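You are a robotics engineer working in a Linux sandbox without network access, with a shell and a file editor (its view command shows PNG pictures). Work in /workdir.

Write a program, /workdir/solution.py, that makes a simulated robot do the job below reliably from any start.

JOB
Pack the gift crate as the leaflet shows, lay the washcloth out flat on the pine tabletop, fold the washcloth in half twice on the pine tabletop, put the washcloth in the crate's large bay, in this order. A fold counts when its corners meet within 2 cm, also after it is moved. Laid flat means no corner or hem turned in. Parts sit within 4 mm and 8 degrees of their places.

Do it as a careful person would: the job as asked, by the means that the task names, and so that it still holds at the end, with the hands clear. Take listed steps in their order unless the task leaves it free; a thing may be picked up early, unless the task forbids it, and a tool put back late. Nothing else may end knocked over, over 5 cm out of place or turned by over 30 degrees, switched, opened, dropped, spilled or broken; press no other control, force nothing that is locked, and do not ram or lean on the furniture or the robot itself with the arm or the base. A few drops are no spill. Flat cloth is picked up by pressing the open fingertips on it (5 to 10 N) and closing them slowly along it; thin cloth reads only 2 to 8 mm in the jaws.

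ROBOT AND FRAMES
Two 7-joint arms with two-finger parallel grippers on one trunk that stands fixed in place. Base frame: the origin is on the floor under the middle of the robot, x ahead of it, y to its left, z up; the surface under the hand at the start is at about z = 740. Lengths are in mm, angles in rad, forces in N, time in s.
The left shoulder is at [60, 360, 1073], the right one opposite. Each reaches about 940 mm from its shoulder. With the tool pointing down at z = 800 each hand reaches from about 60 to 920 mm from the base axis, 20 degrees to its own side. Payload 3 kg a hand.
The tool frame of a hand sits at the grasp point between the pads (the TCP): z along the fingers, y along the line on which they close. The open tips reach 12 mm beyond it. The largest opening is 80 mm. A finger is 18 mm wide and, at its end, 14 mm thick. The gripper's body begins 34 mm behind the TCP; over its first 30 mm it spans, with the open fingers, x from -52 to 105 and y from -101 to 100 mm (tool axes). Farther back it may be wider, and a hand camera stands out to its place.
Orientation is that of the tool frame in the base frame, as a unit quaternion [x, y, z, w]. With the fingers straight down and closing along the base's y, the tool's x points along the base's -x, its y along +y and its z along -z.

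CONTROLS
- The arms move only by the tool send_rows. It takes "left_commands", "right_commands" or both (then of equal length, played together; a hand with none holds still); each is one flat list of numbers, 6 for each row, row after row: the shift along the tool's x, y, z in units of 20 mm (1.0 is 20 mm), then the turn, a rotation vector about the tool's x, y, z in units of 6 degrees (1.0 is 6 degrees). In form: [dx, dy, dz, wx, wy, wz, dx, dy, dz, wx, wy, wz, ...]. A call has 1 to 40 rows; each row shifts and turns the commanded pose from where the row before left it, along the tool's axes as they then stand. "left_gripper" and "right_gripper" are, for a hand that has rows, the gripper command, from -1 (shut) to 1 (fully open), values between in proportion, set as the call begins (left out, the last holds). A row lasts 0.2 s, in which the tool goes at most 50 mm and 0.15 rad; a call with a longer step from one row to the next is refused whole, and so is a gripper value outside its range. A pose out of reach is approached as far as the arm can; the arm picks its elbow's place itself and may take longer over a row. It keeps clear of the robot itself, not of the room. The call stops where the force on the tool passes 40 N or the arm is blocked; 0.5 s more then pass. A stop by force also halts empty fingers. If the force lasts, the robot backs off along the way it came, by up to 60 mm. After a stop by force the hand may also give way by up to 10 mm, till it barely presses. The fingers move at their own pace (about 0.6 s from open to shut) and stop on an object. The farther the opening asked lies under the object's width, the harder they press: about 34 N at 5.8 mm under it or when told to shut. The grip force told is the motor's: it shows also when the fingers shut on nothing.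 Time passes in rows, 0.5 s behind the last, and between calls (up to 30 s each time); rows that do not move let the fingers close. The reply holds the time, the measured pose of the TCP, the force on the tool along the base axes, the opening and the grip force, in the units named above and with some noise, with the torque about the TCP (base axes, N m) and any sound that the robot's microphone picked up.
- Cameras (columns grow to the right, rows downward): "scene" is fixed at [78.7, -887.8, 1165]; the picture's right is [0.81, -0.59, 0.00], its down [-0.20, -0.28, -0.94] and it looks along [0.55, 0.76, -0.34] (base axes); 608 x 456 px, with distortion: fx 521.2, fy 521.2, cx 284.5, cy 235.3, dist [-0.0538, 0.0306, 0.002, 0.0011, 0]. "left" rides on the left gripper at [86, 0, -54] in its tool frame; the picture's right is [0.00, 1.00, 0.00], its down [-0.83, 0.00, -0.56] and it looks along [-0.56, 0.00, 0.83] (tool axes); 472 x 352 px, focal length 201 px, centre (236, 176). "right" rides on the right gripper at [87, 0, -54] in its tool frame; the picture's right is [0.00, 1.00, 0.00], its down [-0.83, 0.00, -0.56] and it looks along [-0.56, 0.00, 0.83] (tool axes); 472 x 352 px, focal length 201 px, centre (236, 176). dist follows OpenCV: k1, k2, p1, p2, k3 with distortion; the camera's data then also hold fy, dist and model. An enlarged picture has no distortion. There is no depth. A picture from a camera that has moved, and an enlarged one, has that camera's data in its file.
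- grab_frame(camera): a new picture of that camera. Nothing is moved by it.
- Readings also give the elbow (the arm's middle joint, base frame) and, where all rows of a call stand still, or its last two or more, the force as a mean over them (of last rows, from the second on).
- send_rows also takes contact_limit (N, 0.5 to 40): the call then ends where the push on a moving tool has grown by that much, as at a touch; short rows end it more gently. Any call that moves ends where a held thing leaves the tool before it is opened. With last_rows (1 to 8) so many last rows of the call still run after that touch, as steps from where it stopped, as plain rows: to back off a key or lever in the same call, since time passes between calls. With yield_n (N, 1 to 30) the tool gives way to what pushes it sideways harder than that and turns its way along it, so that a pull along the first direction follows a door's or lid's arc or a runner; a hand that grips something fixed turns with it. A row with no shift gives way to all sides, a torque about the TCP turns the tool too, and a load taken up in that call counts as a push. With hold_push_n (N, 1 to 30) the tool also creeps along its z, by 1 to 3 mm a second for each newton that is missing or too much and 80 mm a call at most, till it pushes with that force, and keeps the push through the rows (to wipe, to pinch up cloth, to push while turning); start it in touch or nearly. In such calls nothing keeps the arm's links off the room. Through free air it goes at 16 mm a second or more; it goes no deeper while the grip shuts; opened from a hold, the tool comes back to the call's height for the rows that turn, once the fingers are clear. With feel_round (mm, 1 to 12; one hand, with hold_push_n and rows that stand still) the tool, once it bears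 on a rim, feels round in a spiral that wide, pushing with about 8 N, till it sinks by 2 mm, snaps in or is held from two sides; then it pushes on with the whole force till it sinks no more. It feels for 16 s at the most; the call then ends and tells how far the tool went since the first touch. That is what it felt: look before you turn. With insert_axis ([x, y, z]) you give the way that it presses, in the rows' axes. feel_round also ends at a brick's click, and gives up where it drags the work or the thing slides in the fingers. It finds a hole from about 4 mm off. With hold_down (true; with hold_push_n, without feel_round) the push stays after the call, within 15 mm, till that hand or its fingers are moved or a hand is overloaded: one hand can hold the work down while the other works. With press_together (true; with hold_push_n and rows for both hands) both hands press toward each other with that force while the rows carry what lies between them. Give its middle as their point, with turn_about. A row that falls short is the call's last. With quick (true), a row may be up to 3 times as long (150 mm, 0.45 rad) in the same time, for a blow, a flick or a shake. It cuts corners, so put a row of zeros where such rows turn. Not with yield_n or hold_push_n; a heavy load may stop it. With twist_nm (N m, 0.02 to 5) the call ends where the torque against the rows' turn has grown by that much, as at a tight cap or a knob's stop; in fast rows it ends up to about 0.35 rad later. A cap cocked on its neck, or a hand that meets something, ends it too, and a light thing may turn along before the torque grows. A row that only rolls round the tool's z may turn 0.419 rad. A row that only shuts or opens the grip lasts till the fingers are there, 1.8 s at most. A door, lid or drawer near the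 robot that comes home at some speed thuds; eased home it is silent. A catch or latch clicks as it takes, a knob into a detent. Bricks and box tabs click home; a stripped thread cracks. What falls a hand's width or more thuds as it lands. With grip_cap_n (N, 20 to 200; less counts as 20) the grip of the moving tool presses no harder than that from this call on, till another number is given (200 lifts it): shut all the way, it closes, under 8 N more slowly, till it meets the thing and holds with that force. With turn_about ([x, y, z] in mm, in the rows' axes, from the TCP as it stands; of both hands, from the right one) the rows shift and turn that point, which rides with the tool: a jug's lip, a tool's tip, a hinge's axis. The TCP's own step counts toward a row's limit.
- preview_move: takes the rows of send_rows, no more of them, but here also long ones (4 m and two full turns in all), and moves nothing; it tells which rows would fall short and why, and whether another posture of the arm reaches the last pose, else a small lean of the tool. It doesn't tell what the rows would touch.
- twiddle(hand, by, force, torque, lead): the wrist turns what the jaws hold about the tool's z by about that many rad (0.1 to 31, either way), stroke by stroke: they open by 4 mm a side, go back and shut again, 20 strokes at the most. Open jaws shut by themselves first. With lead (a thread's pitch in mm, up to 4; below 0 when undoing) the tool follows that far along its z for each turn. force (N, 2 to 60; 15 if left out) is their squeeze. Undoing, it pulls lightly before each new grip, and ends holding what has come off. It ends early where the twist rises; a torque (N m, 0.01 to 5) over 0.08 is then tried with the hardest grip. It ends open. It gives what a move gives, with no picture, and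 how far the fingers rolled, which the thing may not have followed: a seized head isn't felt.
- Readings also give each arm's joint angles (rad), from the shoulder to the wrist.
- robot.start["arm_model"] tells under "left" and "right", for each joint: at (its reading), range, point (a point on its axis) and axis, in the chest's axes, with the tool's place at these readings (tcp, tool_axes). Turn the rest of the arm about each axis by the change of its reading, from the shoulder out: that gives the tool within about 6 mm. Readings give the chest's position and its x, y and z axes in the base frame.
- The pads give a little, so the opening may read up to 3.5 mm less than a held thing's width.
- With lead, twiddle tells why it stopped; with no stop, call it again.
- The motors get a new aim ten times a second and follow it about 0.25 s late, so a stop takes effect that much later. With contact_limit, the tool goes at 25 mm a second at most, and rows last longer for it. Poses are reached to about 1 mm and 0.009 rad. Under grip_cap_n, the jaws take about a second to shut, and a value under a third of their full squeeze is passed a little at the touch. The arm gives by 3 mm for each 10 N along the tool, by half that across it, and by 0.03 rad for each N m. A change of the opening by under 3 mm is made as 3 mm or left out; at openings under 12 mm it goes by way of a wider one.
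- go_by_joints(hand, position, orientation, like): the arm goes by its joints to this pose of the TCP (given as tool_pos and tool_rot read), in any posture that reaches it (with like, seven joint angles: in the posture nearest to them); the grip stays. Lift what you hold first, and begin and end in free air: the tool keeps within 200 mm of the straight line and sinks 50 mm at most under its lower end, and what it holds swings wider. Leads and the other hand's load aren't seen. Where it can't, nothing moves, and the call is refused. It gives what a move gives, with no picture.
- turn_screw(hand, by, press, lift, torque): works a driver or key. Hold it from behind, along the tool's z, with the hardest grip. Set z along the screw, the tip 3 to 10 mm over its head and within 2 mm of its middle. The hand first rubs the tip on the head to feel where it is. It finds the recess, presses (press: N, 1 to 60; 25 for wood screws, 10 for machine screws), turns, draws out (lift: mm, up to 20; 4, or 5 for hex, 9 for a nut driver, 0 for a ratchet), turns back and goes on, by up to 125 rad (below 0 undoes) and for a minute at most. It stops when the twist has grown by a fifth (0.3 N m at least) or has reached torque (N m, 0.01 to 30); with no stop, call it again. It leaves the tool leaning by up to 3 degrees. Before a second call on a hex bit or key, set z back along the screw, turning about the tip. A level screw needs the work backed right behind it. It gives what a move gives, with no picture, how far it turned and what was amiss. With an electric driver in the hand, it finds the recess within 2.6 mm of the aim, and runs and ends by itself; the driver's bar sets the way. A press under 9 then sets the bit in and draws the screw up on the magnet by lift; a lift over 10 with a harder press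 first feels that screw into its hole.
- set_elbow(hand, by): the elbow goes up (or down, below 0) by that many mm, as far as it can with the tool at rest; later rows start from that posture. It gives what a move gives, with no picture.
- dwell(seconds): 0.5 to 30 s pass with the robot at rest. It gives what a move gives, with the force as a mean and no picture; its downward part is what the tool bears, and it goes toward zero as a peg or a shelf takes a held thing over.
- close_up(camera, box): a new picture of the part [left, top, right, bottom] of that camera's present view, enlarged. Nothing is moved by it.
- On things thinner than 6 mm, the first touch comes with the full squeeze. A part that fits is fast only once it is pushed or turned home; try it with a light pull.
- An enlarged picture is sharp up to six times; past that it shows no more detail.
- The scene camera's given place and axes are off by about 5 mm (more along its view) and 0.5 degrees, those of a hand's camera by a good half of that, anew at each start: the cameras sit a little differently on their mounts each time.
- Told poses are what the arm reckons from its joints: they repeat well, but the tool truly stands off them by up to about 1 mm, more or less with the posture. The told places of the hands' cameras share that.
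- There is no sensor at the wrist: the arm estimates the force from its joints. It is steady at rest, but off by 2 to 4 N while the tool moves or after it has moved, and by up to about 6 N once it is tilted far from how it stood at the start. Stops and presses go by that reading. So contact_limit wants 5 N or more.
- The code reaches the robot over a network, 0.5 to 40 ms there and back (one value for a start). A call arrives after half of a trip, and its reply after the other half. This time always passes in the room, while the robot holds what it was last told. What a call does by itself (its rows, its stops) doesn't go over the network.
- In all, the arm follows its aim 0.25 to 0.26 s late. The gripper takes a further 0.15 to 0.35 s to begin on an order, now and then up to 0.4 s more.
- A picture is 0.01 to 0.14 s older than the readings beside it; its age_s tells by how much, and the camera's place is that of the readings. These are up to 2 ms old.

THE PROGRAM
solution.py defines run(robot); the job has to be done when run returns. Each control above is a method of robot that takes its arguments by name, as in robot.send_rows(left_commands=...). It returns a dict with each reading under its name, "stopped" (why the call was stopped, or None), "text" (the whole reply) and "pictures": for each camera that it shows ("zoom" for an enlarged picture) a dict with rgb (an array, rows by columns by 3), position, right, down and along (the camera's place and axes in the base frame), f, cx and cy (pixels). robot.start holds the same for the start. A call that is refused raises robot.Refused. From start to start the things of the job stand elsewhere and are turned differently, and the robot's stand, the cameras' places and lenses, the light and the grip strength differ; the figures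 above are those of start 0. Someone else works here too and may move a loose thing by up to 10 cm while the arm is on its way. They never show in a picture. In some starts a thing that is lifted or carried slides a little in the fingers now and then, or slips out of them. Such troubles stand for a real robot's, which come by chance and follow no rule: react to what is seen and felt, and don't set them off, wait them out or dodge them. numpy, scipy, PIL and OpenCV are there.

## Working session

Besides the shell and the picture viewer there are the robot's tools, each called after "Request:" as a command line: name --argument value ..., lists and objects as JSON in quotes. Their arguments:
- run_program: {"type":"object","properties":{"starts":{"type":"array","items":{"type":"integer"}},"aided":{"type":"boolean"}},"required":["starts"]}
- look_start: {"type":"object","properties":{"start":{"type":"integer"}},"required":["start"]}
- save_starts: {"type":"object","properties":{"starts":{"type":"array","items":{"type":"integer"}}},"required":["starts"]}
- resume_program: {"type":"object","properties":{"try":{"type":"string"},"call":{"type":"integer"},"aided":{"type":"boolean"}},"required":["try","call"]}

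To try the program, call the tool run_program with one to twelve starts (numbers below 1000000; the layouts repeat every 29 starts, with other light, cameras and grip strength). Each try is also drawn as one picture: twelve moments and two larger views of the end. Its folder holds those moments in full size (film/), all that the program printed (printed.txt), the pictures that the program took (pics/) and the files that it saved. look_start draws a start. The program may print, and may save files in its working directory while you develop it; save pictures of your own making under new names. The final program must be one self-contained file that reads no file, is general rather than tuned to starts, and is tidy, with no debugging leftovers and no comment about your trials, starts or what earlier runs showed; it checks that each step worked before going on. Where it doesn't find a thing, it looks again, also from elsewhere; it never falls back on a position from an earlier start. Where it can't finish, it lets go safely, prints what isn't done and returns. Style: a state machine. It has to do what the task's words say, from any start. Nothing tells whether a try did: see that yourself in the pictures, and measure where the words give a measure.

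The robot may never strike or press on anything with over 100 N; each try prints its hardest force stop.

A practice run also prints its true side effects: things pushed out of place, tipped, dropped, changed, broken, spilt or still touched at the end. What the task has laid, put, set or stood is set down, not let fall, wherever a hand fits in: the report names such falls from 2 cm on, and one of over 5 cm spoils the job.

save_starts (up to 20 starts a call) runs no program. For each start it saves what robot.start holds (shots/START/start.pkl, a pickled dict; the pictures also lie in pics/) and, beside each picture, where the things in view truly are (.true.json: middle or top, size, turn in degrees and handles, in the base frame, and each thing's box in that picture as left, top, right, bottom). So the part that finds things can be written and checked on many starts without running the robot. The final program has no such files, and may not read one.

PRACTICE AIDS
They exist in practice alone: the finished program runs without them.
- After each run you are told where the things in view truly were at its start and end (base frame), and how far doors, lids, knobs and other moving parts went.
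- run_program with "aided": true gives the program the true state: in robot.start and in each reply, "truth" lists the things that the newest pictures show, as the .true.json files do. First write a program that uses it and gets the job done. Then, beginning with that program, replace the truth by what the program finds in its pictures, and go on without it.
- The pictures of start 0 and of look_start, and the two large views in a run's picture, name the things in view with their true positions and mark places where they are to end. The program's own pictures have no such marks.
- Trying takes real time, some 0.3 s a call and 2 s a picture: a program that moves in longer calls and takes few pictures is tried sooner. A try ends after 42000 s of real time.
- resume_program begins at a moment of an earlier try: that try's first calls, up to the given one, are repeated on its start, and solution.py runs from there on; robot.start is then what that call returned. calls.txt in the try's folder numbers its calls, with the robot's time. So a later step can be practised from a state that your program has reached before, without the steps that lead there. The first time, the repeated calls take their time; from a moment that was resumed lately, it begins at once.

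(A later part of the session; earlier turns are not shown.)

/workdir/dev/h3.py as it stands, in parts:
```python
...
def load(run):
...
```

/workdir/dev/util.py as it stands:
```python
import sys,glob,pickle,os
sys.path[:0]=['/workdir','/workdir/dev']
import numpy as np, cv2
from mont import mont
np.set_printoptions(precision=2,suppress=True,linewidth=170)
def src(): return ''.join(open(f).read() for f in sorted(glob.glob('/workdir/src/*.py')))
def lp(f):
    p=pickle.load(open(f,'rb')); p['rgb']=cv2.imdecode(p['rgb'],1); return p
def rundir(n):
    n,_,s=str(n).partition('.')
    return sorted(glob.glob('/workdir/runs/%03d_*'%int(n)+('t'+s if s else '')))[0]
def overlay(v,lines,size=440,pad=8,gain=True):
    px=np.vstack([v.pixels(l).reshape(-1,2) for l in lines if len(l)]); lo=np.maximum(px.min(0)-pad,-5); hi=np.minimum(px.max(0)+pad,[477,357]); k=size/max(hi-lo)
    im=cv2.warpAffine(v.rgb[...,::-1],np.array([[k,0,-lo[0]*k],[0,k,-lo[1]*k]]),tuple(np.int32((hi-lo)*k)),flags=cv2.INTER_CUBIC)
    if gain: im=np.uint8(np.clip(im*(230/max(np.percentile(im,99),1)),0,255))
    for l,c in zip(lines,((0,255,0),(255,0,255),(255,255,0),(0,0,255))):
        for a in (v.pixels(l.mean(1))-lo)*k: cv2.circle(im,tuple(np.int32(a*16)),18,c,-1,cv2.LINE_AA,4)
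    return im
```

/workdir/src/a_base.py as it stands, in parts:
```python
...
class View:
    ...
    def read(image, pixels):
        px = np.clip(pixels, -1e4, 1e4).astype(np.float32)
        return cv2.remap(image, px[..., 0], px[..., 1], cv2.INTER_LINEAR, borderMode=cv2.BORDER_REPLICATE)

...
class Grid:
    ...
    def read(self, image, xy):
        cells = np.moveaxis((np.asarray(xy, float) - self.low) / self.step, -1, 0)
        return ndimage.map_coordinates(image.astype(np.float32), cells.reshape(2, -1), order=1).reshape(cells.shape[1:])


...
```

```bash
cd /workdir && cat src/b_see.py && cat dev/hook.py && cat dev/tro.sh dev/sum.sh build.sh && ls runs | tail -14
```

```text
# ---------------------------------------------------------------- seeing edges

def strokes(corners, length=4.0, closed=False, trim=0.0):
    """A line through the corners, cut into short strokes (n x 2 x 3); `trim` is left out at each corner."""
    corners = np.asarray(corners, float)
    cut = []
    for a, b in itertools.pairwise(np.vstack([corners, corners[:1]]) if closed else corners):
        a, b = a + unit(b - a) * trim, b - unit(b - a) * trim
        cut += itertools.pairwise(np.linspace(a, b, int(np.linalg.norm(b - a) / length + 1.99)))
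    return np.array(cut)


def ring(xy, radius, height, count=28, start=0.0, sweep=360.0):
    """Strokes along a level circle, counter-clockwise."""
    radius /= np.cos(np.radians(sweep / count / 2))
    points = np.r_[xy, height] + radius * np.pad(heading(start + np.linspace(0, sweep, count + 1)).T, ((0, 0), (0, 1)))
    return np.stack([points[:-1], points[1:]], 1)


def rectangle(xy, half, height):
    """The corners of a level rectangle, counter-clockwise."""
    return np.c_[np.add(xy, np.multiply(half, [(1, 1), (-1, 1), (-1, -1), (1, -1)])), [height] * 4]


def placed(points, spot):
    """Points of a thing's own frame, with the thing at the spot (x, y, yaw, height of its foot)."""
    return np.asarray(points, float) @ about_z(spot[2]).T + at(spot, spot[3])


def own_frame(points, spot):
    return (np.asarray(points, float) - at(spot, spot[3])) @ about_z(spot[2])


class Edges:
    """Where a picture shows an edge near each stroke of an outline.

    In an image of one channel the edge has to rise to the stroke's right; in one of several any change counts.
    """
    CONTRAST = 0.025

    def __init__(self, view, image, outline, reach):
        self.view = view
        ends = view.pixels(outline)
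        along = ends[:, 1] - ends[:, 0]
        self.normal = along[:, ::-1] * [-1, 1] / np.maximum(np.linalg.norm(along, axis=1, keepdims=True), 1e-6)
        self.scale = (outline.mean(1) - view.pos) @ view.axes[:, 2] / view.f
        blur = max(0.3, 0.7 * np.median(self.scale))
        step = blur / 2
        offsets = np.arange(-np.ceil(reach / step) - 5, np.ceil(reach / step) + 6) * step
        across = self.normal[:, None] * (offsets / self.scale[:, None])[..., None]
        profile = np.mean([view.read(image, (ends[:, 0] + along * share)[:, None] + across)
                           for share in (0.1, 0.3, 0.5, 0.7, 0.9)], 0)
        slope = ndimage.gaussian_filter1d(profile, 2.0, axis=1, order=1) / step
        slope = np.linalg.norm(slope, axis=2) if slope.ndim == 3 else slope
        peaks = (slope[:, 5:-5] >= slope[:, 4:-6]) & (slope[:, 5:-5] > slope[:, 6:-4]) & (slope[:, 5:-5] > 0)
        best = 5 + np.argmax(slope[:, 5:-5] * peaks * (1 - 0.4 * (offsets[5:-5] / reach) ** 2), 1)
        before, peak, after = (slope[np.arange(len(best)), best + k] for k in (-1, 0, 1))
        shift = offsets[best] + step * np.clip((after - before) / (2 * np.maximum(2 * peak - before - after, 1e-9)), -1, 1)
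        self.pixels = ends.mean(1) + self.normal * (shift / self.scale)[:, None]
        self.open = view.shows(outline.mean(1), 3.0)
        self.strength = np.where(peaks.any(1) & self.open, peak, 0.0)
        self.distinct = self.strength * blur > self.CONTRAST * (1.0 if image.ndim == 3 else profile.mean(1))
        self.weight = np.minimum(1.0, self.strength / (np.percentile(self.strength[self.open], 70) + 1e-9)
                                 ) if self.open.any() else self.strength

    def misses(self, outline):
        """How far (mm) each stroke lies from its edge."""
        return np.sum((self.view.pixels(outline.mean(1)) - self.pixels) * self.normal, 1) * self.scale

    def hits(self, outline, within):
        return (np.abs(self.misses(outline)) < within) & self.distinct


def fit_outline(sights, place, guess, reaches, leeway):
    """Lay outlines on the edges in pictures.

    Each sight is (view, image, outline); place(parameters, view, outline) puts the outline in the base frame, and
    `leeway` is how far each parameter may stray. Returns them and the share of strokes that found their edge.
    """
    found = guess = np.array(guess, float)
    sights = [sight for sight in sights if len(sight[2]) >= 8]
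    if not sights:
        return found, 0.0
    for reach in reaches:
        edges = [(Edges(view, image, place(found, view, own), reach), own) for view, image, own in sights]

        def misfit(trial):
            misses = np.concatenate([e.misses(place(trial, e.view, own)) for e, own in edges]) / (reach / 4)
            damped = np.sign(misses) * np.sqrt(np.log1p(misses ** 2)) * np.concatenate([e.weight for e, _ in edges])
            return np.r_[damped, (trial - guess) / leeway]

        found = least_squares(misfit, found, x_scale=leeway, max_nfev=15).x
    hits = sum(e.hits(place(found, e.view, own), reaches[-1] / 2).sum() for e, own in edges)
    return found, hits / max(sum(e.open.sum() for e, _ in edges), 12)


def fit_spot(sights, spot, reaches, leeway):
    """Like fit_outline, for a thing that stands level."""
    found, share = fit_outline(sights, lambda trial, view, own: placed(own, np.r_[trial, spot[3]]),
                               spot[:3], reaches, leeway)
    return np.r_[found, spot[3]], share


# ---------------------------------------------------------------- seeing colours and shapes

def brightness(view):
    return view.rgb.astype(np.float32).mean(2)


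def tones(view, blur=0.5):
    """Per pixel: lightness, redness and blueness as logarithms; the last two hardly change in shadow."""
    red, green, blue = np.moveaxis(np.log(cv2.GaussianBlur(view.rgb.astype(np.float32), (0, 0), blur) + 6), -1, 0)
    return np.dstack([0.6 * green, 2 * (red - green), blue - green])


def ramp(values, low, high):
    return np.clip((values - low) / (high - low), 0, 1).astype(np.float32)


def colours(view, white):
    """How well each pixel matches each colour of the job, from 0 to 1; `white` is the camera's tone for white."""
    _, redness, blueness = np.moveaxis(tones(view, 1.0) - white, -1, 0)
    rosy = redness / 2 + 0.55 * blueness        # zero for white and for pine of any shade
    lit = ramp(brightness(view), 10, 22)
    unclipped = ramp(view.rgb.max(2).astype(float), 252, 244)
    return {
        "green": ramp(rosy, -0.2, -0.35) * ramp(blueness, 0.05, -0.05) * lit,
        "blue": ramp(blueness, 0.08, 0.18) * ramp(redness, -0.2, -0.4) * lit,
        "pink": ramp(rosy, 0.2, 0.35) * ramp(blueness, 0.0, 0.08) * ramp(redness / 2 - blueness, -0.02, 0.06) * lit,
        "purple": ramp(blueness, 0.1, 0.3) * ramp(redness, -0.25, -0.05) * ramp(blueness - redness / 2, -0.25, -0.1) * lit,
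        "red": ramp(rosy, 0.25, 0.45) * ramp(blueness, 0.0, -0.08) * lit,
        "orange": ramp(blueness, -0.5, -0.65) * ramp(rosy, 0.1, 0.04) * lit,
        "white": ramp(np.hypot(redness / 2, blueness), 0.16, 0.07) * lit,
        "pale": ramp(rosy, -0.01, -0.08) * ramp(rosy, -0.35, -0.22) * ramp(blueness, 0.0, -0.1) * lit
                * ramp(redness, 0.5, 0.35) * (0.6 + 0.4 * unclipped),
        "brown": ramp(rosy, 0.04, 0.1) * ramp(blueness, -0.25, -0.42) * lit,
        "pine": ramp(np.abs(rosy), 0.15, 0.09) * ramp(blueness, -0.14, -0.22) * unclipped + (1 - unclipped) * 0.8,
    }


def edge_directions(image, softness):
    """The gradient of a raster along x and y, with all but the faintest edges brought to the same strength."""
    slopes = np.stack([ndimage.gaussian_filter(image, 0.9, order=order) for order in ((1, 0), (0, 1))], -1)
    return slopes / (np.linalg.norm(slopes, axis=-1, keepdims=True) + softness)


def mosaic(views, images, points):
    """The mean of what the views show at the points."""
    shown = [view.shows(points) & ~view.behind_fingers(points) for view in views]
    total = sum(view.sample(points, image) * own for view, image, own in zip(views, images, shown))
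    return (total / np.maximum(sum(shown), 1)).astype(np.float32)


def match(grid, layers, radius, yaws, allowed=True):
    """The x, y and yaw at which a pattern fits best, and its score.

    Each layer is a raster and a function that gives its weights at points of the pattern's own frame.
    """
    cells = np.ceil(radius / grid.step)
    own = Grid([-cells * grid.step] * 2, [(cells + 0.5) * grid.step] * 2, grid.step)
    scores = np.array([sum(cv2.filter2D(raster, -1, weights(own.xy @ about_z(yaw)[:2, :2]).astype(np.float32),
                                        borderType=cv2.BORDER_CONSTANT) for raster, weights in layers)
                       for yaw in yaws]) * allowed
    turn, *cell = np.unravel_index(np.argmax(scores), scores.shape)
    return np.r_[grid.xy[tuple(cell)], yaws[turn]], float(scores.max())


def box_distance(points, half, rounding=0.0):
    over = np.abs(points) - np.asarray(half) + rounding
    return np.linalg.norm(np.maximum(over, 0), axis=-1) + np.minimum(over.max(-1), 0) - rounding


def patch(half, rounding, between, weight):
    """Weights that average over the band lying `between` two distances from a rounded rectangle."""
    def weights(xy):
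        distance = box_distance(xy, half, rounding)
        inside = (distance >= between[0]) & (distance <= between[1])
        return weight * inside / inside.sum()
    return weights


def disc(inner, outer, weight):
    return patch((0, 0), 0, (inner, outer), weight)


def border(places, values):
    """The place at which the values rise most sharply, and by how much."""
    rise = ndimage.gaussian_filter1d(values, 1.5, order=1) * 1.5 * np.sqrt(2 * np.pi)
    return float(places[np.argmax(rise)]), float(rise.max())

np.set_printoptions(precision=1,suppress=True,linewidth=170,legacy='1.25')
import functools,traceback
def _wrap(cls,name,after=None,before=None):
    f=getattr(cls,name)
    @functools.wraps(f)
    def g(s,*a,**k):
        if before: before(s,*a)
        r=f(s,*a,**k)
        if after: after(s,r,*a)
        return r
    setattr(cls,name,g)
def side(R,c,r=190):
    v=View(R.start['pictures']['scene']); px=v.pixels(c); s=r*v.f/np.linalg.norm(c-v.pos)
    try: R.close_up(camera='scene',box=[int(max(0,px[0]-s)),int(max(0,px[1]-s*.75)),int(min(607,px[0]+s)),int(min(455,px[1]+s*.75))])
    except R.Refused: pass
_O=[]
def cloth_log(R,tag,pic=True):
    t=R.truth.get('washcloth')
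    if not t: return
    if pic: side(R,np.array(t['centre']),170); t=R.truth['washcloth']
    c=np.array(t['own_corners'])
    if tag=='FOLD1' or not _O:
        o=np.argsort(c[:,1]); _O[:]=sorted(o[:2],key=lambda i:c[i,2])+sorted(o[2:],key=lambda i:-c[i,2])
    c=c[_O]; I=lambda a:str(np.round(a).astype(int).tolist()).replace(' ','')
    if tag=='FOLD1': print(tag,I(c[1]-c[0]),I(c[2]-c[3]),'top',t['top_z']-740)
    elif tag=='FLAT': print(tag,t['lies_open'],t['top_z']-740)
    else: print(tag,I(c[1:]-c[0]),'max %.0f'%np.linalg.norm(c[:,None,:2]-c[:,:2],axis=2).max(),'top',t['top_z']-740)
_wrap(Packer,'plan',lambda s,r:print('PLAN',s.move.part.name,s.move.hand,s.move.pitch,s.move.width,round(s.move.take.yaw),round(s.move.leave.yaw),s.move.seat is s.move.part.seat))
_wrap(Packer,'lower',lambda s,r,*a:print('DEPTH',s.move.part.name,round(r,1)))
_wrap(Part,'measure',lambda s,r,*a:print('  meas',s.name,a[1],r[0],round(r[1],2)))
_wrap(Part,'shows_at',lambda s,r,*a:print('  shows',s.name,round(float(r),2)))
_wrap(Crate,'measure',lambda s,r,*a:print('  crate',r[0],round(r[1],2)))
_wrap(Crate,'calibrate',lambda s,r,*a:print('CAL',r[0],r[1][:3],np.degrees(r[1][3:]),round(r[2],2)))
_wrap(Divider,'end_offset',lambda s,r,*a:print('END',r))
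_wrap(Scene,'sight_left_edge',lambda s,r,*a:print('BOUNDS',np.array(list(vars(s.table).values())+list(vars(s.leaflet).values()))))
_wrap(Cloth,'survey',lambda s,r,*a:print('SHAPE %.2f'%(r.area/SIDE**2),r.sides().round(),r.misses(r.quad()).round()))
_wrap(Cloth,'corner_at',lambda s,r,*a:print('  corner',r))
_wrap(Cloth,'check_hold',before=lambda s,hands,*a:print('HOLD',[s.arms.gap(h) for h in hands]))
_wrap(Cloth,'grip_faces',before=lambda s,x,n:n==4 and cloth_log(s.arms.robot,'TWIST',False))
for _n,_t in(('spread','FLAT'),('fold_once','FOLD1'),('fold_twice','FOLD2'),('stow','BAY')):
    _wrap(Job,_n,lambda s,r,_t=_t:cloth_log(s.robot,_t))
def variant(J,n): pass
def run(robot):
    try:
        J=Job(Tracer(robot)); variant(J,_start_no()); J.run()
    except Exception: print('CRASH',traceback.format_exc())
    finally: print('CPU',round(_tm.process_time())); _pad()
#!/bin/bash
for d in runs/$1_*; do echo -n "${d#*start}: "; grep -E '^[a-z_]+: |CRASH' $d/printed.txt | sed 's/the //g; s/was stopped on its way/stopped/; s/stopped in row [0-9]* ([a-z ]*)//' | cut -c1-${2:-62} | uniq -c | sed 's/^ *1 //; s/^ *//' | tr '\n' ';' | cut -c1-420; echo; done
#!/bin/bash
# usage: sum.sh run regex width
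for d in runs/$1_*; do echo -n "${d#*start}: "; grep -E "$2" $d/printed.txt | sed 's/np.float64//g; s/SURVEY \[\[.*\]\]/S/; s/, /,/g; s/\.0\b//g; s/  */ /g' | cut -c1-${3:-100} | tr '\n' ';'; echo; done
#!/bin/bash
# dev build: build.sh [variant file]; final: build.sh final
cd /workdir
if [ "$1" = final ]; then cat src/*.py > solution.py; else cat src/*.py dev/trace.py dev/hook.py $1 > solution.py; fi
python3 -c "import solution" && wc -l solution.py
019_start90
019_start94
020_start112
020_start117
020_start118
020_start121
020_start122
020_start124
020_start125
020_start126
020_start127
020_start128
020_start131
020_start58
```

```bash
cd /workdir && cat dev/trace.py && dev/tro.sh 020 && grep -vE '^  (meas|shows)' runs/020_start121/printed.txt | cut -c1-170 | sed -n '18,80p'
```

```text
# ---- development tracing (not part of the final program)
import pickle as _pk, time as _tm
class Tracer:
    def __init__(s,robot):
        s.r=robot; s.start=robot.start; s.Refused=robot.Refused; s.n=0; s.seen=set(); s.truth={}; s.t0=_tm.time(); s.read=robot.start; s._tr(robot.start)
    def _tr(s,r):
        for t in r.get('truth') or []: s.truth[t['name']]=t
    def __getattr__(s,name):
        def f(**kw):
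            try: r=getattr(s.r,name)(**kw)
            except s.r.Refused as e:
                print('   REFUSED',name,e); raise
            s.n+=1; s._tr(r)
            if name in('grab_frame','close_up'):
                p=dict(list(r['pictures'].values())[0]); p['cam']=kw['camera']; p['truth']=r.get('truth'); p['read']={k:v for k,v in s.read.items() if k not in('pictures','truth','text','arm_model')}
                p['rgb']=cv2.imencode('.png',p['rgb'])[1]
                _pk.dump(p,open('c%03d.pkl'%s.n,'wb')); print('  #%d %s %s'%(s.n,name,kw))
            elif 'time' in r:
                s.read=r
                o='  #%d t%.1f'%(s.n,r['time'])
                for h in HANDS:
                    if h+'_commands' in kw or kw.get('hand')==h:
                        a=Arms(s); a.now=r; p=a.pose(h)
                        o+=' %s[%d] %s y%.1f l%s F%s g%.1f'%(h[0].upper(),len(kw.get(h+'_commands',[]))//6,r[h+'_tool_pos'],p.yaw,np.round(p.lean,1).tolist(),np.round(a.force(h),1).tolist(),r[h+'_finger_gap'])
                o+=' '+' '.join('%s=%s'%(k,v) for k,v in kw.items() if 'comm' not in k and 'gripper' not in k)
                if r['stopped']: o+=' STOP '+str(r['stopped'])
                ex=[l for l in r['text'].split('\n') if not l.startswith(('time','left_','right_','chest','left joints','right joints'))]
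                if ex: o+=' TXT '+' | '.join(ex)
                print(o.replace(', ',','))
                for t in r.get('truth') or []:
                    if 'foot_top_z' in t:
                        k=(t['name'],tuple(t['centre']),t['yaw'],t['tilt'])
                        if k not in s.seen and s.n>3: print('        ~',t['name'],np.int32(t['centre']).tolist(),'y%d t%d'%(t['yaw'],t['tilt']))
                        s.seen.add(k)
                    if t['name']=='washcloth' and t['own_corners']!=s.__dict__.get('lc'):
                        s.lc=t['own_corners']; print('        cloth',str(np.int32(t['own_corners']).tolist()).replace(', ',','),t.get('lies_open'),t['top_z'],{k:v for k,v in t.items() if k not in('own_corners','corners','name','box','centre','top_z','lies_open')} or '')
            return r
        return f

def _pad():
    print(' '*2100)
def _start_no():
    import os,re
    m=re.search(r'start(\d+)',os.getcwd())
    return int(m.group(1))
112: carry: right hand stopped: out of reach;carry: crate does not show where it was;carry: bottle is not in jaws;carry: pink ball is not in jaws;insert: pink ball does not go in;carry: pink ball is not in jaws;carry: crate does not show where it was;put_back: left hand stopped: : held thing left tool; commanded;13 pick: pink ball is not in jaws;

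117: stow: left hand has no proper hold of washcloth;

118: insert: blue ball does not go in;

121: insert: divider does not go in;insert: soap is not in jaws;2 find_parts: right hand stopped: out of reach;find_parts: right hand stopped: : force on tool passed its lim;

122: 6 insert: divider does not go in;carry: right hand stopped: : held thing left tool; commanded p;5 insert: divider does not go in;

124: 
125: pick: blue ball is not where it was;fold_twice: a move with washcloth fell short: out of reach;

126: insert: divider does not go in;

127: 2 insert: divider does not go in;

128: 2 spread: washcloth does not lie flat;spread: right hand has no proper hold of washcloth;

131: carry: right hand stopped: : held thing left tool; commanded p;pick: soap is not where it was;find_parts: right hand stopped: : force on tool passed its lim;pick: soap is not where it was;insert: soap does not go in;find_parts: soap is nowhere to be seen;6 pick: soap is not where it was;find_parts: right hand stopped: out of reach;

58: carry: soap is not in jaws;carry: right hand stopped: : held thing left tool; commanded p;4 spread: a move with washcloth fell short: out of reach;

  #16 close_up {'camera': 'right', 'box': [118, 1, 457, 217]}
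  #17 t23.6 R[4] [510.7,-175.7,1029.0] y96.9 l[1.8,-14.6] F[0.1,-0.4,1.1] g79.9 
  #18 close_up {'camera': 'right', 'box': [17, 0, 364, 216]}
  #19 t25.9 R[8] [721.2,26.9,988.3] y106.5 l[0.1,-0.1] F[-1.3,0.0,1.5] g79.9 
  #20 close_up {'camera': 'right', 'box': [75, 0, 456, 236]}
  #21 t30.1 R[15] [419.1,-559.8,1038.9] y19.8 l[0.1,0.2] F[-1.0,-0.1,1.1] g79.9 
  #22 t33.3 L[12] [680.4,-26.1,932.8] y-2.4 l[-0.3,-0.1] F[-1.3,-0.6,0.3] g79.9 
  #23 close_up {'camera': 'left', 'box': [166, 61, 412, 207]}
  #24 t35.0 L[5] [716.7,128.3,915.1] y-19.6 l[-0.2,0.3] F[-0.1,-0.5,0.4] g79.9 
  #25 close_up {'camera': 'left', 'box': [0, 26, 260, 231]}
  #26 t38.5 L[14] [579.6,12.9,933.9] y-122.3 l[0.2,0.1] F[-0.4,1.1,1.7] g79.9 
  #27 close_up {'camera': 'left', 'box': [191, 0, 448, 184]}
  #28 t41.5 L[12] [660.4,-23.9,915.3] y-212.9 l[0.0,-0.0] F[-0.9,0.4,-0.1] g79.9 
  #29 close_up {'camera': 'left', 'box': [34, 0, 310, 227]}
  #30 t43.3 L[5] [654.1,130.0,934.6] y-201.4 l[0.2,-0.2] F[0.3,-0.3,0.5] g79.9 
  #31 close_up {'camera': 'left', 'box': [170, 0, 472, 164]}
CAL [607.1  26.5  -0.    0. ] [-0.1  1.8 -1.1] [ 0.2 -0.1  0.1] 0.94
  #32 t49.8 L[26] [449.4,379.7,1060.3] y0.2 l[-13.8,-0.0] F[0.3,-0.2,0.9] g79.9 
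  #33 close_up {'camera': 'left', 'box': [272, 100, 331, 283]}
BOUNDS [ 393.7 -341.2  521.5  787.7  108.8]
  #34 t53.0 R[12] [644.1,-174.0,1028.9] y93.5 l[0.8,-15.1] F[0.1,-0.3,0.7] g79.9 
  #35 close_up {'camera': 'right', 'box': [117, 2, 455, 217]}
  #36 t54.6 R[4] [511.3,-174.6,1028.4] y97.2 l[1.8,-14.8] F[0.6,1.1,1.8] g79.9 
  #37 close_up {'camera': 'right', 'box': [17, 0, 364, 217]}
PLAN divider right 0.0 5.0 176 90 True
  #38 t62.7 R[13] [618.9,-138.8,828.8] y176.7 l[-0.0,-0.2] F[-1.0,-0.7,0.9] g21.3 
  #39 close_up {'camera': 'right', 'box': [183, 0, 301, 314]}
  #40 t65.2 R[9] [618.0,-138.1,790.7] y176.4 l[-0.0,-0.2] F[-0.2,-0.9,2.5] g21.3 contact_limit=9
  #41 t66.4 R[1] [618.0,-138.2,790.8] y176.4 l[-0.1,0.2] F[-0.2,-0.6,2.4] g4.9 grip_cap_n=30
        ~ crate divider [604, -137, 771] y-3 t0
  #42 t67.3 R[2] [617.9,-138.1,812.9] y176.4 l[-0.2,0.2] F[-0.5,0.0,-0.8] g5.1 
        ~ crate divider [604, -137, 793] y-4 t0
        ~ divider rest [604, -137, 749] y-93 t0
  #43 t70.9 R[15] [703.4,43.8,842.5] y90.1 l[-0.1,0.2] F[-0.3,0.1,2.2] g5.1 
        ~ crate divider [703, 57, 823] y-90 t0
  #44 close_up {'camera': 'right', 'box': [201, 0, 285, 141]}
END [-2.3 -0.5]
  #45 t72.4 R[4] [638.4,10.7,841.9] y90.1 l[-0.2,0.1] F[0.4,-0.2,1.0] g5.1 
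        ~ crate divider [638, 24, 822] y-90 t0
  #46 close_up {'camera': 'right', 'box': [0, 21, 278, 282]}
  crate [605.7  24.7   0.1   0. ] 0.98
  #47 t73.2 R[1] [637.0,9.5,837.7] y90.6 l[0.4,0.2] F[-0.2,0.4,2.1] g5.1 
        ~ crate divider [637, 23, 818] y-89 t0
  #48 t76.5 R[18] [637.7,10.1,807.5] y90.5 l[0.2,0.5] F[-0.5,0.8,1.0] g5.1 contact_limit=8 STOP stopped in row 14 (right hand): the force on the tool changed by as much a
        ~ crate divider [638, 21, 786] y-89 t7
        ~ pine gift crate [605, 20, 760] y-90 t0
DEPTH divider 21.8
insert: the divider does not go in
  #49 t80.1 R[15] [620.1,-138.2,822.5] y176.6 l[0.1,-0.6] F[0.1,-0.1,1.4] g5.1 
        ~ crate divider [609, -138, 801] y-3 t7
  #50 t83.5 R[14] [620.7,-137.7,790.1] y176.9 l[-0.2,-0.1] F[-0.1,0.1,3.1] g5.1 contact_limit=8 STOP stopped in row 14 (right hand): the force on the tool changed by as m
        ~ crate divider [607, -137, 771] y-3 t0
DEPTH divider 4.3
  #51 t84.5 R[3] [620.9,-137.7,790.1] y176.9 l[-0.1,-0.1] F[-0.4,0.0,2.8] g5.1 contact_limit=8 STOP stopped in row 2 (right hand): the force on the tool changed by as muc
DEPTH divider 4.3
  #52 t85.7 R[1] [620.1,-139.0,790.0] y176.9 l[-0.2,-0.1] F[0.2,0.1,2.8] g13.0 
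        ~ crate divider [606, -138, 771] y-3 t0
  #53 t86.8 R[3] [618.9,-140.1,827.8] y176.9 l[-0.1,-0.1] F[-0.4,-0.5,-0.3] g13.0 
  #54 t92.0 R[22] [621.1,-120.9,1080.6] y-0.1 l[-0.3,0.3] F[-0.5,-0.6,0.9] g79.9 
  #55 grab_frame {'camera': 'right'}
  #56 grab_frame {'camera': 'left'}
  #57 t96.0 R[6] [709.9,27.2,934.6] y30.9 l[0.3,-0.2] F[-1.0,0.4,0.8] g79.9 
  #58 close_up {'camera': 'right', 'box': [112, 0, 371, 211]}
```

```bash
cd /workdir && cat > dev/lg.sh <<'EOF'
#!/bin/bash
# lg.sh RUN START from to [w] : calls from..to
awk -v a=$3 -v b=$4 '/^  #[0-9]+ /{n=substr($1,2)+0} n>=a && n<=b' runs/$1_start$2/printed.txt | grep -vE 'close_up|grab_frame' | sed 's/STOP stopped in row \([0-9]*\) ([a-z ]*): the force on the tool changed.*/TOUCH/; s/contact_limit=//; s/  */ /g; s/crate divider/div/; s/pine gift //' | cut -c1-${5:-130}
EOF
chmod +x dev/lg.sh; for s in 122 126 127; do echo == $s; dev/lg.sh 020 $s 41 51; done; for s in 117 118 124 125 128 131 58 112; do echo -n "$s: "; grep -E 'END|DEPTH div' runs/020_start$s/printed.txt | tr '\n' ' '; echo; done
```

```text
== 122
 #41 t69.4 R[1] [575.7,-225.5,791.2] y1.7 l[0.2,0.1] F[-1.2,2.0,1.7] g4.5 grip_cap_n=30
 #42 t70.5 R[3] [576.0,-225.2,812.9] y1.7 l[0.2,0.1] F[-0.8,2.6,-2.1] g4.5 
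 ~ div [589, -225, 793] y2 t0
 #43 t74.2 R[15] [703.1,-57.5,842.9] y89.8 l[0.1,0.1] F[0.3,2.3,-0.8] g4.5 
 ~ div [703, -45, 819] y90 t2
 ~ leaflet [872, -10, 531] y-90 t0
END [-0.6 -0. ]
 #45 t75.6 R[4] [638.9,-86.6,842.4] y89.8 l[0.1,0.1] F[0.3,1.4,-1.5] g4.5 
 ~ div [639, -74, 819] y90 t2
 crate [604.4 -76.5 -0.2 0. ] 0.55
 #47 t76.4 R[1] [636.3,-88.0,838.1] y89.8 l[0.1,0.1] F[0.3,0.3,-0.3] g4.5 
 ~ div [637, -76, 815] y90 t2
 #48 t80.5 R[18] [637.0,-88.9,794.6] y89.8 l[0.2,0.5] F[-0.7,2.1,0.2] g4.5 8 TOUCH
 ~ div [637, -76, 772] y90 t0
 ~ crate [605, -76, 760] y-90 t0
DEPTH divider 8.5
insert: the divider does not go in
 #49 t84.3 R[16] [575.7,-224.7,822.1] y1.8 l[-0.2,-0.7] F[0.8,2.9,0.3] g4.5 
 ~ div [589, -224, 799] y2 t1
 #50 t87.2 R[13] [577.8,-225.3,793.5] y1.4 l[0.3,-0.2] F[-2.6,0.6,2.9] g4.5 8 TOUCH
 ~ div [591, -225, 771] y1 t0
 ~ divider rest [588, -225, 749] y-89 t0
DEPTH divider 7.3
 #51 t88.3 R[4] [577.7,-224.9,793.5] y1.5 l[0.3,-0.1] F[-1.1,1.6,-0.9] g4.5 8 TOUCH
DEPTH divider 7.3
== 126
 #41 t69.5 R[1] [594.0,-176.8,792.0] y178.6 l[-0.1,-0.2] F[2.1,-0.9,0.6] g4.4 grip_cap_n=30
 ~ div [581, -177, 771] y-1 t0
 #42 t70.6 R[3] [593.6,-176.8,814.7] y178.6 l[-0.1,-0.2] F[2.2,-1.3,-2.0] g4.4 
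 ~ div [580, -177, 794] y-1 t0
 #43 t74.3 R[15] [701.7,-7.0,843.6] y90.0 l[-0.2,-0.1] F[-0.6,-0.3,-0.8] g4.4 
 ~ div [702, 6, 823] y-90 t0
 ~ leaflet [872, 40, 531] y-90 t0
END [-1.1 -0.7]
 #45 t75.8 R[4] [637.8,-38.9,842.9] y90.5 l[0.1,-0.1] F[1.3,-1.8,-0.8] g4.4 
 ~ div [638, -26, 822] y-90 t0
 crate [604.9 -25. 0.1 0. ] 0.97
 #47 t76.6 R[1] [636.9,-39.0,839.3] y90.5 l[0.1,-0.1] F[1.5,-1.1,-1.7] g4.4 
 ~ div [637, -26, 818] y-90 t0
 #48 t79.2 R[18] [637.4,-39.1,818.1] y90.5 l[0.2,0.1] F[2.7,-3.1,0.0] g4.4 8 TOUCH
 ~ div [637, -25, 798] y-89 t5
DEPTH divider 31.1
 #49 t80.1 R[2] [636.2,-38.1,830.3] y90.9 l[-0.4,0.1] F[2.2,-1.6,-0.6] g4.4 
 ~ div [636, -24, 810] y-89 t5
 #50 t82.4 R[15] [637.0,-39.2,812.8] y90.8 l[0.1,0.4] F[2.8,-1.6,-0.7] g4.4 8 TOUCH
 ~ div [637, -24, 793] y-89 t8
 ~ crate [606, -24, 760] y-90 t0
DEPTH divider 25.9
insert: the divider does not go in
 #51 t86.2 R[16] [593.6,-176.1,823.7] y178.5 l[-0.1,-0.8] F[1.3,-1.0,0.1] g4.4 
 ~ div [578, -176, 804] y-2 t8
== 127
 #41 t67.7 R[1] [636.4,-168.7,790.6] y180.3 l[-0.2,0.2] F[0.7,0.3,1.0] g4.8 grip_cap_n=30
 ~ div [622, -169, 771] y0 t0
 ~ divider rest [622, -169, 749] y-90 t0
 #42 t68.6 R[2] [636.4,-168.5,813.1] y180.2 l[-0.2,0.2] F[1.6,0.1,-1.0] g5.1 
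 ~ div [622, -169, 793] y0 t0
 #43 t72.3 R[15] [702.1,-8.2,842.0] y90.2 l[-0.2,0.2] F[1.5,0.8,-0.1] g5.1 
 ~ div [702, 6, 822] y-90 t0
END [-4. 0.5]
 #45 t73.7 R[4] [637.8,-42.6,841.5] y89.7 l[-0.2,0.1] F[0.5,1.3,0.0] g5.1 
 ~ div [638, -28, 822] y-90 t0
 crate [606.8 -25. 0. 0. ] 0.98
 #47 t74.5 R[1] [639.0,-41.5,838.3] y89.7 l[-0.2,0.1] F[0.6,0.7,0.2] g5.1 
 ~ div [639, -27, 819] y-90 t0
 #48 t76.6 R[18] [639.0,-41.9,823.8] y89.8 l[-0.2,-0.4] F[1.8,0.5,0.9] g5.1 8 TOUCH
 ~ div [639, -28, 804] y-90 t1
DEPTH divider 38.0
 #49 t77.5 R[2] [638.6,-41.7,835.6] y89.4 l[0.5,0.3] F[1.6,-0.4,-1.7] g5.1 
 ~ div [639, -28, 816] y-91 t1
 #50 t79.3 R[17] [639.3,-41.7,824.7] y89.4 l[0.6,0.4] F[1.1,2.0,1.0] g5.1 8 TOUCH
 ~ div [639, -28, 805] y-91 t1
DEPTH divider 39.2
 #51 t80.2 R[2] [639.4,-42.0,836.5] y89.8 l[-0.2,0.0] F[2.2,1.8,-1.0] g5.1 
 ~ div [639, -28, 817] y-90 t1
117: END [-1.1 -0.5] DEPTH divider 6.2 
118: END [0.5 0.6] DEPTH divider 6.0 
124: END [-1.8  0.6] DEPTH divider 6.3 
125: END [-0.5 -0.2] DEPTH divider 5.9 
128: END [1.5 0.1] DEPTH divider 5.8 
131: END [-1.9 -0.9] DEPTH divider 6.3 
58: END [-1.3 -0.5] DEPTH divider 6.4 
112: DEPTH divider 5.6 DEPTH divider 5.6 END [ 1.4 -0. ] DEPTH divider 6.2 
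```

```bash
cd /workdir && cat dev/h7.py | head -40; cat > dev/i1.py <<'EOF'
import glob,pickle,re,numpy as np,sys
np.set_printoptions(precision=1,suppress=True,linewidth=170)
for d in sorted(glob.glob('runs/%s_*'%sys.argv[1])):
    L=open(d+'/printed.txt').read().split('\n'); out=[]
    for i,l in enumerate(L):
        if l.startswith('END'):
            n=int(re.search(r'#(\d+)',L[i-1]).group(1))
            p=pickle.load(open(d+'/c%03d.pkl'%n,'rb'))
            T={t['name']:t for t in p['truth']}
            if 'crate divider' not in T: continue
            dv=T['crate divider']; tcp=np.array(p['read'][p['cam']+'_tool_pos'])
            try:
                q=pickle.load(open(d+'/c%03d.pkl'%(n+2),'rb'))
            except Exception: continue
            Q={t['name']:t for t in q['truth']}
            cr=np.array(Q['pine gift crate']['centre'])
            m=[x for x in L[i:i+8] if x.startswith('  crate')]
            h=[x for x in L[i:i+12] if x.startswith('  #%d '%(n+3))]
            if not m or not h: continue
            ms=np.array(m[0].split('[')[1].split(']')[0].split(),float)
            hp=np.array(re.search(r'\] \[([^\]]*)\]',h[0]).group(1).split(','),float)
            dep=[x for x in L[i:i+20] if x.startswith('DEPTH')]
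            print(d[-3:],l,'inhand',np.array(dv['centre'])-tcp,'crate err',ms[:2]-cr[:2],'final',(hp+np.array(dv['centre'])-tcp-cr)[:2],dep[0][13:] if dep else '')
            out.append(1)
            if len(out)>2: break
EOF
python3 dev/i1.py 020
```

```text
import sys,re; sys.path.insert(0,'dev')
from h3 import *
def cals(d):
    f=d+'/cal.pk'
    if not os.path.exists(f):
        out={}
        P={int(x[-7:-4]):lp(x) for x in sorted(glob.glob(d+'/c[0-9]*.pkl'))[:20]}
        t=[t for p in P.values() for t in truth(p,'pine gift crate')][0]
        for h in HANDS:
            k=[n for n in P if P[n]['cam']==h][1:6]; cr=Crate(leaflet_parts()); cr.spot=np.r_[t['centre'][:2],0,0]
            vs=[View(P[n]) for n in k]; spot,mount,_=cr.calibrate(vs,[[Gripper(*pose_of(P[n],h))] for n in k])
            seam=placed(strokes([(98,-85,35),(98,85,35)]),spot)
            out[h]=mount,np.median([v.sample(seam,tones(v)).reshape(-1,3) for v in vs],(0,1))*[0,1,1]+[0,-.05,.1]
        pickle.dump(out,open(f,'wb'))
    return pickle.load(open(f,'rb'))
def sightings(d):
    """(picture number, part name, logged spot, share) for crate sightings while carrying"""
    out=[]; part=None; last=None; held=False
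    for l in open(d+'/printed.txt'):
        if l.startswith('PLAN'): part=re.match(r'PLAN (.*) (left|right)',l)[1]
        if l.startswith('check_crate'): break
        m=re.match(r'\s+#(\d+) close_up',l)
        if m: last=int(m[1])
        if 'grip_cap' in l: held=True
        if l.startswith('  crate') and held:
            v=[float(x) for x in re.findall(r'-?\d+\.?\d*',l)]; out.append((last,part,np.array(v[:4]),v[4])); held=False
    return out
if __name__=='__main__':
  ims=[];lab=[]
  for d in sorted(glob.glob('runs/019_*')):
    s=d.split('start')[1]; C=cals(d); o=s
    for n,name,spot,share in sightings(d):
        p=lp(d+'/c%03d.pkl'%n); t=truth(p,'pine gift crate') or truth(p,"crate's large bay")
        if not t: o+=' %s ?'%name[:3]; continue
        t=t[0]; c=np.array(t.get('centre') or t.get('top'))[:2]+((64.5,0) if 'bay' in t['name'] else 0)
        e=spot[:2]-c; o+=' %s %.1f,%.1f,%.1f %.2f|'%(name[:3],*e,spot[2],share)
        if (abs(e).max()>3 or share<0.5) and len(ims)<8 and lab.count(s)<2:
            v=View(p,C[p['cam']][0]); im=np.uint8(np.clip(v.rgb[...,::-1]*(230/np.percentile(v.rgb,99)),0,255))
            ims.append(im); lab.append(s)
    print(o)
112 END [ 1.4 -0. ] inhand [ -0.2 -11.7 -21.4] crate err [-0.2 -0.2] final [31.3  2.9]  6.2
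117 END [-1.1 -0.5] inhand [ -0.6  13.8 -20.8] crate err [-0.3  0. ] final [31.5  0.1]  6.2
118 END [0.5 0.6] inhand [ -0.3  11.4 -20. ] crate err [-0.8  0.5] final [30.8 -2.3]  6.0
121 END [-2.3 -0.5] inhand [ -0.4  13.2 -19.5] crate err [-0.3 -0.3] final [30.6 -2.3]  21.8
121 END [-3.1 -0.8] inhand [ -0.1  14.1 -20.1] crate err [ 0.2 -0.4] final [32.3 -1.6]  6.0
122 END [-0.6 -0. ] inhand [ -0.1  12.5 -23.9] crate err [-1.6 -1.5] final [30.2 -0.5]  8.5
122 END [ 1.1 -0.3] inhand [  0.2  13.7 -21.1] crate err [-1.5 -2.1] final [30.8 -3.2]  33.7
122 END [-5.1  0.3] inhand [ -1.1  14.3 -20.8] crate err [1.3 0.3] final [32.1 -3.9]  25.1
124 END [-1.8  0.6] inhand [  0.   14.5 -19.4] crate err [-0.1  0.3] final [32.3 -0.3]  6.3
125 END [-0.5 -0.2] inhand [  0.   12.1 -19.7] crate err [-0.4 -1.2] final [32.1 -1.4]  5.9
126 END [-1.1 -0.7] inhand [  0.3  13.  -20.6] crate err [-1.1  0. ] final [31.2 -1. ]  31.1
126 END [-0.4 -0.5] inhand [ -0.3  12.4 -20.2] crate err [-0.2  0.5] final [31.   0.2]  5.8
127 END [-4.   0.5] inhand [ -0.1  14.2 -20. ] crate err [0.8 0. ] final [32.9 -2.3]  38.0
127 END [-3.8  0.4] inhand [ -0.4  13.4 -20.4] crate err [1.3 0. ] final [33.  -3.2]  37.4
127 END [-4.5  0.5] inhand [ -0.4  15.  -19.6] crate err [0.4 0.1] final [31.6 -2.7]  5.8
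128 END [1.5 0.1] inhand [  0.2  12.2 -20.6] crate err [0.2 1. ] final [32.9 -1.3]  5.8
131 END [-1.9 -0.9] inhand [  0.3  -9.7 -20.4] crate err [-1.  -1.7] final [30.9  0.8]  6.3
t58 END [-1.3 -0.5] inhand [ -0.9  13.5 -20.4] crate err [-0.2 -0.1] final [30.7  0.2]  6.4
```

```bash
cd /workdir; for s in 121 131 112 58 122; do echo "== $s"; awk '/^  #[0-9]+ /{n=$1} /^[a-z_]+: /{print n, substr($0,1,70)}' runs/020_start$s/printed.txt | head -9; done
```

```text
== 121
#48 insert: the divider does not go in
#85 insert: the soap is not in the jaws
#100 find_parts: the right hand was stopped on its way: out of reach
#113 find_parts: the right hand was stopped on its way: out of reach
#126 find_parts: the right hand was stopped on its way: stopped in row 4 (l
== 131
#58 carry: the right hand was stopped on its way: stopped in row 14 (right
#81 pick: the soap is not where it was
#95 find_parts: the right hand was stopped on its way: stopped in row 4 (l
#116 pick: the soap is not where it was
#171 insert: the soap does not go in
#195 find_parts: the soap is nowhere to be seen
#215 pick: the soap is not where it was
#236 pick: the soap is not where it was
#257 pick: the soap is not where it was
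== 112
#43 carry: the right hand was stopped on its way: out of reach
#123 carry: the crate does not show where it was
#143 carry: the bottle is not in the jaws
#207 carry: the pink ball is not in the jaws
#256 insert: the pink ball does not go in
#278 carry: the pink ball is not in the jaws
#299 carry: the crate does not show where it was
#302 put_back: the left hand was stopped on its way: stopped in row 17 (lef
#318 pick: the pink ball is not in the jaws
== 58
#55 carry: the soap is not in the jaws
#130 carry: the right hand was stopped on its way: stopped in row 6 (right 
#184 spread: a move with the washcloth fell short: out of reach
#198 spread: a move with the washcloth fell short: out of reach
#212 spread: a move with the washcloth fell short: out of reach
#226 spread: a move with the washcloth fell short: out of reach
== 122
#48 insert: the divider does not go in
#78 insert: the divider does not go in
#104 insert: the divider does not go in
#132 insert: the divider does not go in
#162 insert: the divider does not go in
#188 insert: the divider does not go in
#209 carry: the right hand was stopped on its way: stopped in row 1 (right 
#232 insert: the divider does not go in
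#258 insert: the divider does not go in
```

```bash
cd /workdir && echo 121; dev/lg.sh 020 121 80 85 110; dev/lg.sh 020 121 96 100 260 | tail -3; echo 131; dev/lg.sh 020 131 56 60 150; dev/lg.sh 020 131 79 81; dev/lg.sh 020 131 131 141| head -24; echo 112; dev/lg.sh 020 112 43 43 300;
```

```text
121
 #80 t132.8 R[1] [625.7,-233.0,773.7] y52.3 l[-6.2,-7.9] F[-1.2,-0.2,2.5] g24.0 grip_cap_n=30
 #81 t133.7 R[2] [626.3,-232.7,795.7] y52.4 l[-6.2,-7.9] F[-0.4,0.1,0.0] g24.0 
 ~ guest soap [626, -233, 782] y-128 t0
 #82 t137.0 R[13] [541.6,18.8,830.3] y0.7 l[-9.9,0.2] F[-1.1,-0.3,1.0] g24.0 
 ~ guest soap [542, 19, 817] y-179 t0
 crate [606.2 18.5 0.4 0. ] 0.47
 #84 t138.1 R[5] [541.8,17.8,807.5] y0.2 l[-10.0,0.2] F[-0.3,0.1,2.2] g0.0 STOP stopped in row 3 (right hand):
 ~ guest soap [541, 19, 766] y-180 t0
 #85 t139.7 R[12] [542.4,18.4,799.6] y0.2 l[-9.9,0.2] F[-0.5,-1.1,3.0] g0.0 8 TOUCH
 ~ guest soap [541, 20, 766] y-180 t0
DEPTH soap 25.9
insert: the soap is not in the jaws
 #98 t155.9 R[5] [598.8,209.6,1023.4] y46.5 l[6.2,6.4] F[-0.4,-1.4,1.7] g79.9 
 #100 t157.9 R[4] [538.2,222.2,1027.0] y50.5 l[-1.6,2.1] F[29.8,-20.1,-3.5] g79.9 TXT right hand out of reach,approached as far as the arm can: row 3 (row 3: the arm would meet the other arm; short by 20.0 mm and 0.035 rad)
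find_parts: the right hand was stopped on its way: out of reach
131
 #56 t100.8 R[1] [831.2,-220.7,773.8] y134.9 l[14.1,-14.2] F[-2.2,-2.5,2.2] g56.0 grip_cap_n=30
 #57 t101.7 R[2] [831.5,-221.3,795.6] y134.8 l[14.0,-14.3] F[-2.9,-1.7,0.4] g56.0 
 ~ guest soap [831, -221, 782] y45 t0
 #58 t105.2 R[16] [647.3,62.2,856.1] y91.4 l[0.5,-19.6] F[-2.4,-1.7,-0.6] g32.6 STOP stopped in row 14 (right hand): the held thing left the tool; the
 ~ guest soap [651, 118, 758] y50 t90
carry: the right hand was stopped on its way: stopped in row 14 (right hand): the held thing left the tool; the commanded pose is now the measured one
 #59 t106.7 R[1] [647.3,62.1,855.9] y91.4 l[0.5,-19.6] F[-2.4,-1.7,-0.7] g60.6 
 #60 t107.9 R[3] [647.3,61.7,893.4] y91.4 l[0.5,-19.6] F[-1.6,-1.8,-0.3] g60.6 
 #79 t138.9 R[18] [423.0,-556.6,1041.9] y20.7 l[0.9,-0.1] F[-1.6,-0.8,0.6] g79.6 
PLAN soap left -20.0 56.0 -39 -180 True
 #80 t141.8 L[11] [651.9,108.7,815.9] y-39.5 l[-15.4,12.7] F[0.7,1.1,0.7] g71.9 
 meas soap [653. 109. 50.7 5. ] [654.3 114.7 53.1 5. ] 0.2
pick: the soap is not where it was
 meas soap [632.1 130.9 50. 5. ] [631. 131.5 50.1 5. ] 0.16
 #132 t216.6 R[11] [739.3,-120.6,1039.2] y95.6 l[2.5,-15.3] F[-2.5,-2.0,2.3] g79.6 TXT stops so far: 1,the hardest at 40 N
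 #134 t218.0 R[4] [609.4,-126.5,1029.3] y99.2 l[2.6,-14.9] F[-2.6,-0.1,1.5] g79.6 TXT stops so far: 1,the hardest at 40 N
 meas lip balm [ 652.1 -138.1 0. 0. ] [ 652.8 -136.7 0. 0. ] 0.7
 meas bottle [ 738.1 -204.1 0. 0. ] [ 739.8 -204.6 -0. 0. ] 0.42
 meas blue ball [ 660.1 -220.1 0. 0. ] [ 660.9 -220.6 -0. 0. ] 0.81
 meas green ball [ 824.1 -140.1 0. 0. ] [ 823.2 -139.6 -0. 0. ] 0.75
 meas pink ball [ 538.1 -236.1 0. 0. ] [ 541. -236.2 0. 0. ] 0.74
 #136 t224.0 R[12] [418.2,-559.4,1040.1] y19.8 l[-0.0,0.1] F[-0.8,1.0,0.8] g79.6 TXT stops so far: 1,the hardest at 40 N
PLAN soap left -20.0 56.0 -41 -180 True
 #137 t226.8 L[10] [641.9,115.5,816.2] y-41.3 l[-15.0,13.4] F[-0.8,0.3,0.7] g71.9 TXT stops so far: 1,the hardest at 40 N
 meas soap [643.8 116.1 49. 5. ] [646.6 119.1 43.8 5. ] 0.31
 shows soap 0.98
 #139 t229.2 L[9] [646.6,118.8,777.9] y-46.3 l[-13.8,14.5] F[-0.2,0.7,1.2] g71.9 9 TXT stops so far: 1,the hardest at 40 N
 #140 t230.7 L[1] [646.7,118.8,778.0] y-46.3 l[-13.8,14.5] F[-0.2,0.7,1.2] g55.3 grip_cap_n=30 TXT stops so far: 1,the hardest at 
 ~ guest soap [648, 119, 758] y44 t90
 #141 t231.7 L[2] [645.9,119.1,799.8] y-46.3 l[-13.8,14.5] F[-0.4,-0.5,-1.6] g55.3 TXT stops so far: 1,the hardest at 40 N
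 ~ guest soap [647, 119, 780] y44 t90
112
 #43 t70.2 R[16] [776.8,53.0,854.0] y72.0 l[2.1,8.4] F[-0.9,0.6,-0.5] g4.9 TXT right hand out of reach,approached as far as the arm can: row 12 (row 12: the arm is stretched; short by 11.0 mm and 0.07 rad)
 ~ div [780, 64, 833] y72 t1
 ~ leaflet [972, 140, 531] y-90 t0
carry: the right hand was stopped on its way: out of reach
```

```bash
cd /workdir && cat dev/h3.py | head -30; dev/lg.sh 020 112 296 318 120 | grep -E '~|PLAN|^[a-z]|shows|meas' | head -20; grep -E '^  #31[4-7] close' runs/020_start112/printed.txt; python3 -c "
import json
d=json.load(open('shots/0/pics/000_right.true.json'))
d=d if isinstance(d,list) else d.get('things',d)
for t in d:
    if 'foot_top_z' in t: print({k:v for k,v in t.items() if k!='box'})
" | cut -c1-330
```

```text
import sys; sys.path.insert(0,'dev')
from util import *
exec(src())
def pose_of(p,h='right'):
    a=Arms.__new__(Arms); a.now=p['read']; return a.pose(h),a.gap(h)
def truth(p,name):
    return [t for t in p['truth'] or [] if t['name']==name]
def load(run):
    f=f'tmp/cal{run}.pkl'
    C=pickle.load(open(f,'rb')) if os.path.exists(f) else {}
    out={}
    for d in sorted(glob.glob(f'runs/{run}_*')):
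        P={int(x[-7:-4]):lp(x) for x in sorted(glob.glob(d+'/c[0-9]*.pkl'))}
        if d not in C:
            k=[n for n in P if P[n]['cam']=='right']; cr=Crate(leaflet_parts())
            cr.spot=np.r_[truth(P[k[1]],'pine gift crate')[0]['centre'][:2],0,0]
            C[d]=cr.calibrate([View(P[n]) for n in k[1:6]],[[Gripper(*pose_of(P[n]))] for n in k[1:6]])
        out[int(d.split('start')[1])]=P,C[d]
    pickle.dump(C,open(f,'wb')); return out
if __name__=='__main__':
    D=load('013'); ims=[]; lab=[]
    for s,(P,(spot,mount,share)) in D.items():
        k=[n for n in P if P[n]['cam']=='right']; dv=leaflet_parts()[0]; o=''
        for name in ('crate divider','guest soap','lip balm','bubble bath bottle','pine gift crate','washcloth'):
            c=[(n,t['centre']) for n in list(P)[:22] for t in truth(P[n],name)]
            j=[(b[0],np.subtract(b[1],a[1]).tolist()) for a,b in zip(c,c[1:]) if np.linalg.norm(np.subtract(a[1],b[1]))>6]
            if j and abs(j[0][1][2])<3: print('   jump',s,name,j[0])
        t=truth(P[k[6]],'crate divider')[0]; tr=np.r_[t['centre'][:2],t['yaw'],5]
        for ns in ([k[6]],[k[7]],k[6:8],[k[9]]):
            f,sh=dv.measure([View(P[n],mount) for n in ns],tr+[1.5,0,0,0]); o+=' %s %.2f'%((f-tr)[:3].round(1),sh)
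 ~ gift ball [624, -264, 762] y-41 t114
 ~ gift ball [624, -263, 784] y-41 t114
 ~ gift ball [776, 135, 818] y-42 t114
carry: the crate does not show where it was
 ~ gift ball [622, -99, 762] y3 t114
 ~ divider rest [708, -78, 749] y-87 t0
put_back: the left hand was stopped on its way: stopped in row 17 (left hand): the held thing left the tool; the command
 meas pink ball [ 620.9 -101.9 0. 0. ] [ 625.2 -102.7 0. 0. ] 0.4
PLAN pink ball left -10.0 48.0 -150 -136 True
 meas pink ball [ 625.2 -102.7 0. 0. ] [624.3 -98. -0. 0. ] 0.53
 shows pink ball 0.92
 ~ gift ball [622, -99, 762] y2 t114
pick: the pink ball is not in the jaws
  #316 close_up {'camera': 'left', 'box': [152, 115, 342, 292]}
{'name': 'crate divider', 'centre': [552.0, -238.0, 771.0], 'size': [194.0, 5.0, 52.0], 'yaw': -4.0, 'tilt': 0, 'foot_top_z': [745.0, 797.0]}
{'name': 'bubble bath bottle', 'centre': [559.0, -401.0, 782.0], 'size': [34.0, 34.0, 84.0], 'yaw': -49.0, 'tilt': 0, 'foot_top_z': [740.0, 824.0]}
{'name': 'lip balm', 'centre': [371.0, -346.0, 769.0], 'size': [20.0, 20.0, 58.0], 'yaw': 141.0, 'tilt': 0, 'foot_top_z': [740.0, 798.0]}
{'name': 'guest soap', 'centre': [638.0, -341.0, 760.0], 'size': [56.0, 24.0, 40.0], 'yaw': -145.0, 'tilt': 0, 'foot_top_z': [740.0, 780.0]}
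{'name': 'gift ball', 'centre': [451.0, -398.0, 765.0], 'size': [48.0, 46.0, 51.0], 'yaw': 143.0, 'tilt': 0, 'foot_top_z': [740.0, 791.0]}
{'name': 'gift ball', 'centre': [539.0, -325.0, 765.0], 'size': [48.0, 46.0, 51.0], 'yaw': 0.0, 'tilt': 0, 'foot_top_z': [740.0, 791.0]}
{'name': 'gift ball', 'centre': [400.0, -239.0, 765.0], 'size': [48.0, 46.0, 51.0], 'yaw': -77.0, 'tilt': 0, 'foot_top_z': [740.0, 791.0]}
{'name': 'pine gift crate', 'centre': [556.0, -75.0, 760.0], 'size': [208.0, 328.0, 40.0], 'yaw': -90.0, 'tilt': 0, 'foot_top_z': [740.0, 780.0]}
{'name': 'divider rest', 'centre': [552.0, -238.0, 749.0], 'size': [40.0, 140.0, 19.0], 'yaw': -94.0, 'tilt': 0, 'foot_top_z': [740.0, 759.0]}
{'name': 'leaflet', 'centre': [832.0, -200.0, 873.0], 'size': [420.0, 193.0, 265.0], 'yaw': -90.0, 'tilt': 0, 'foot_top_z': [740.0, 1005.0]}
```

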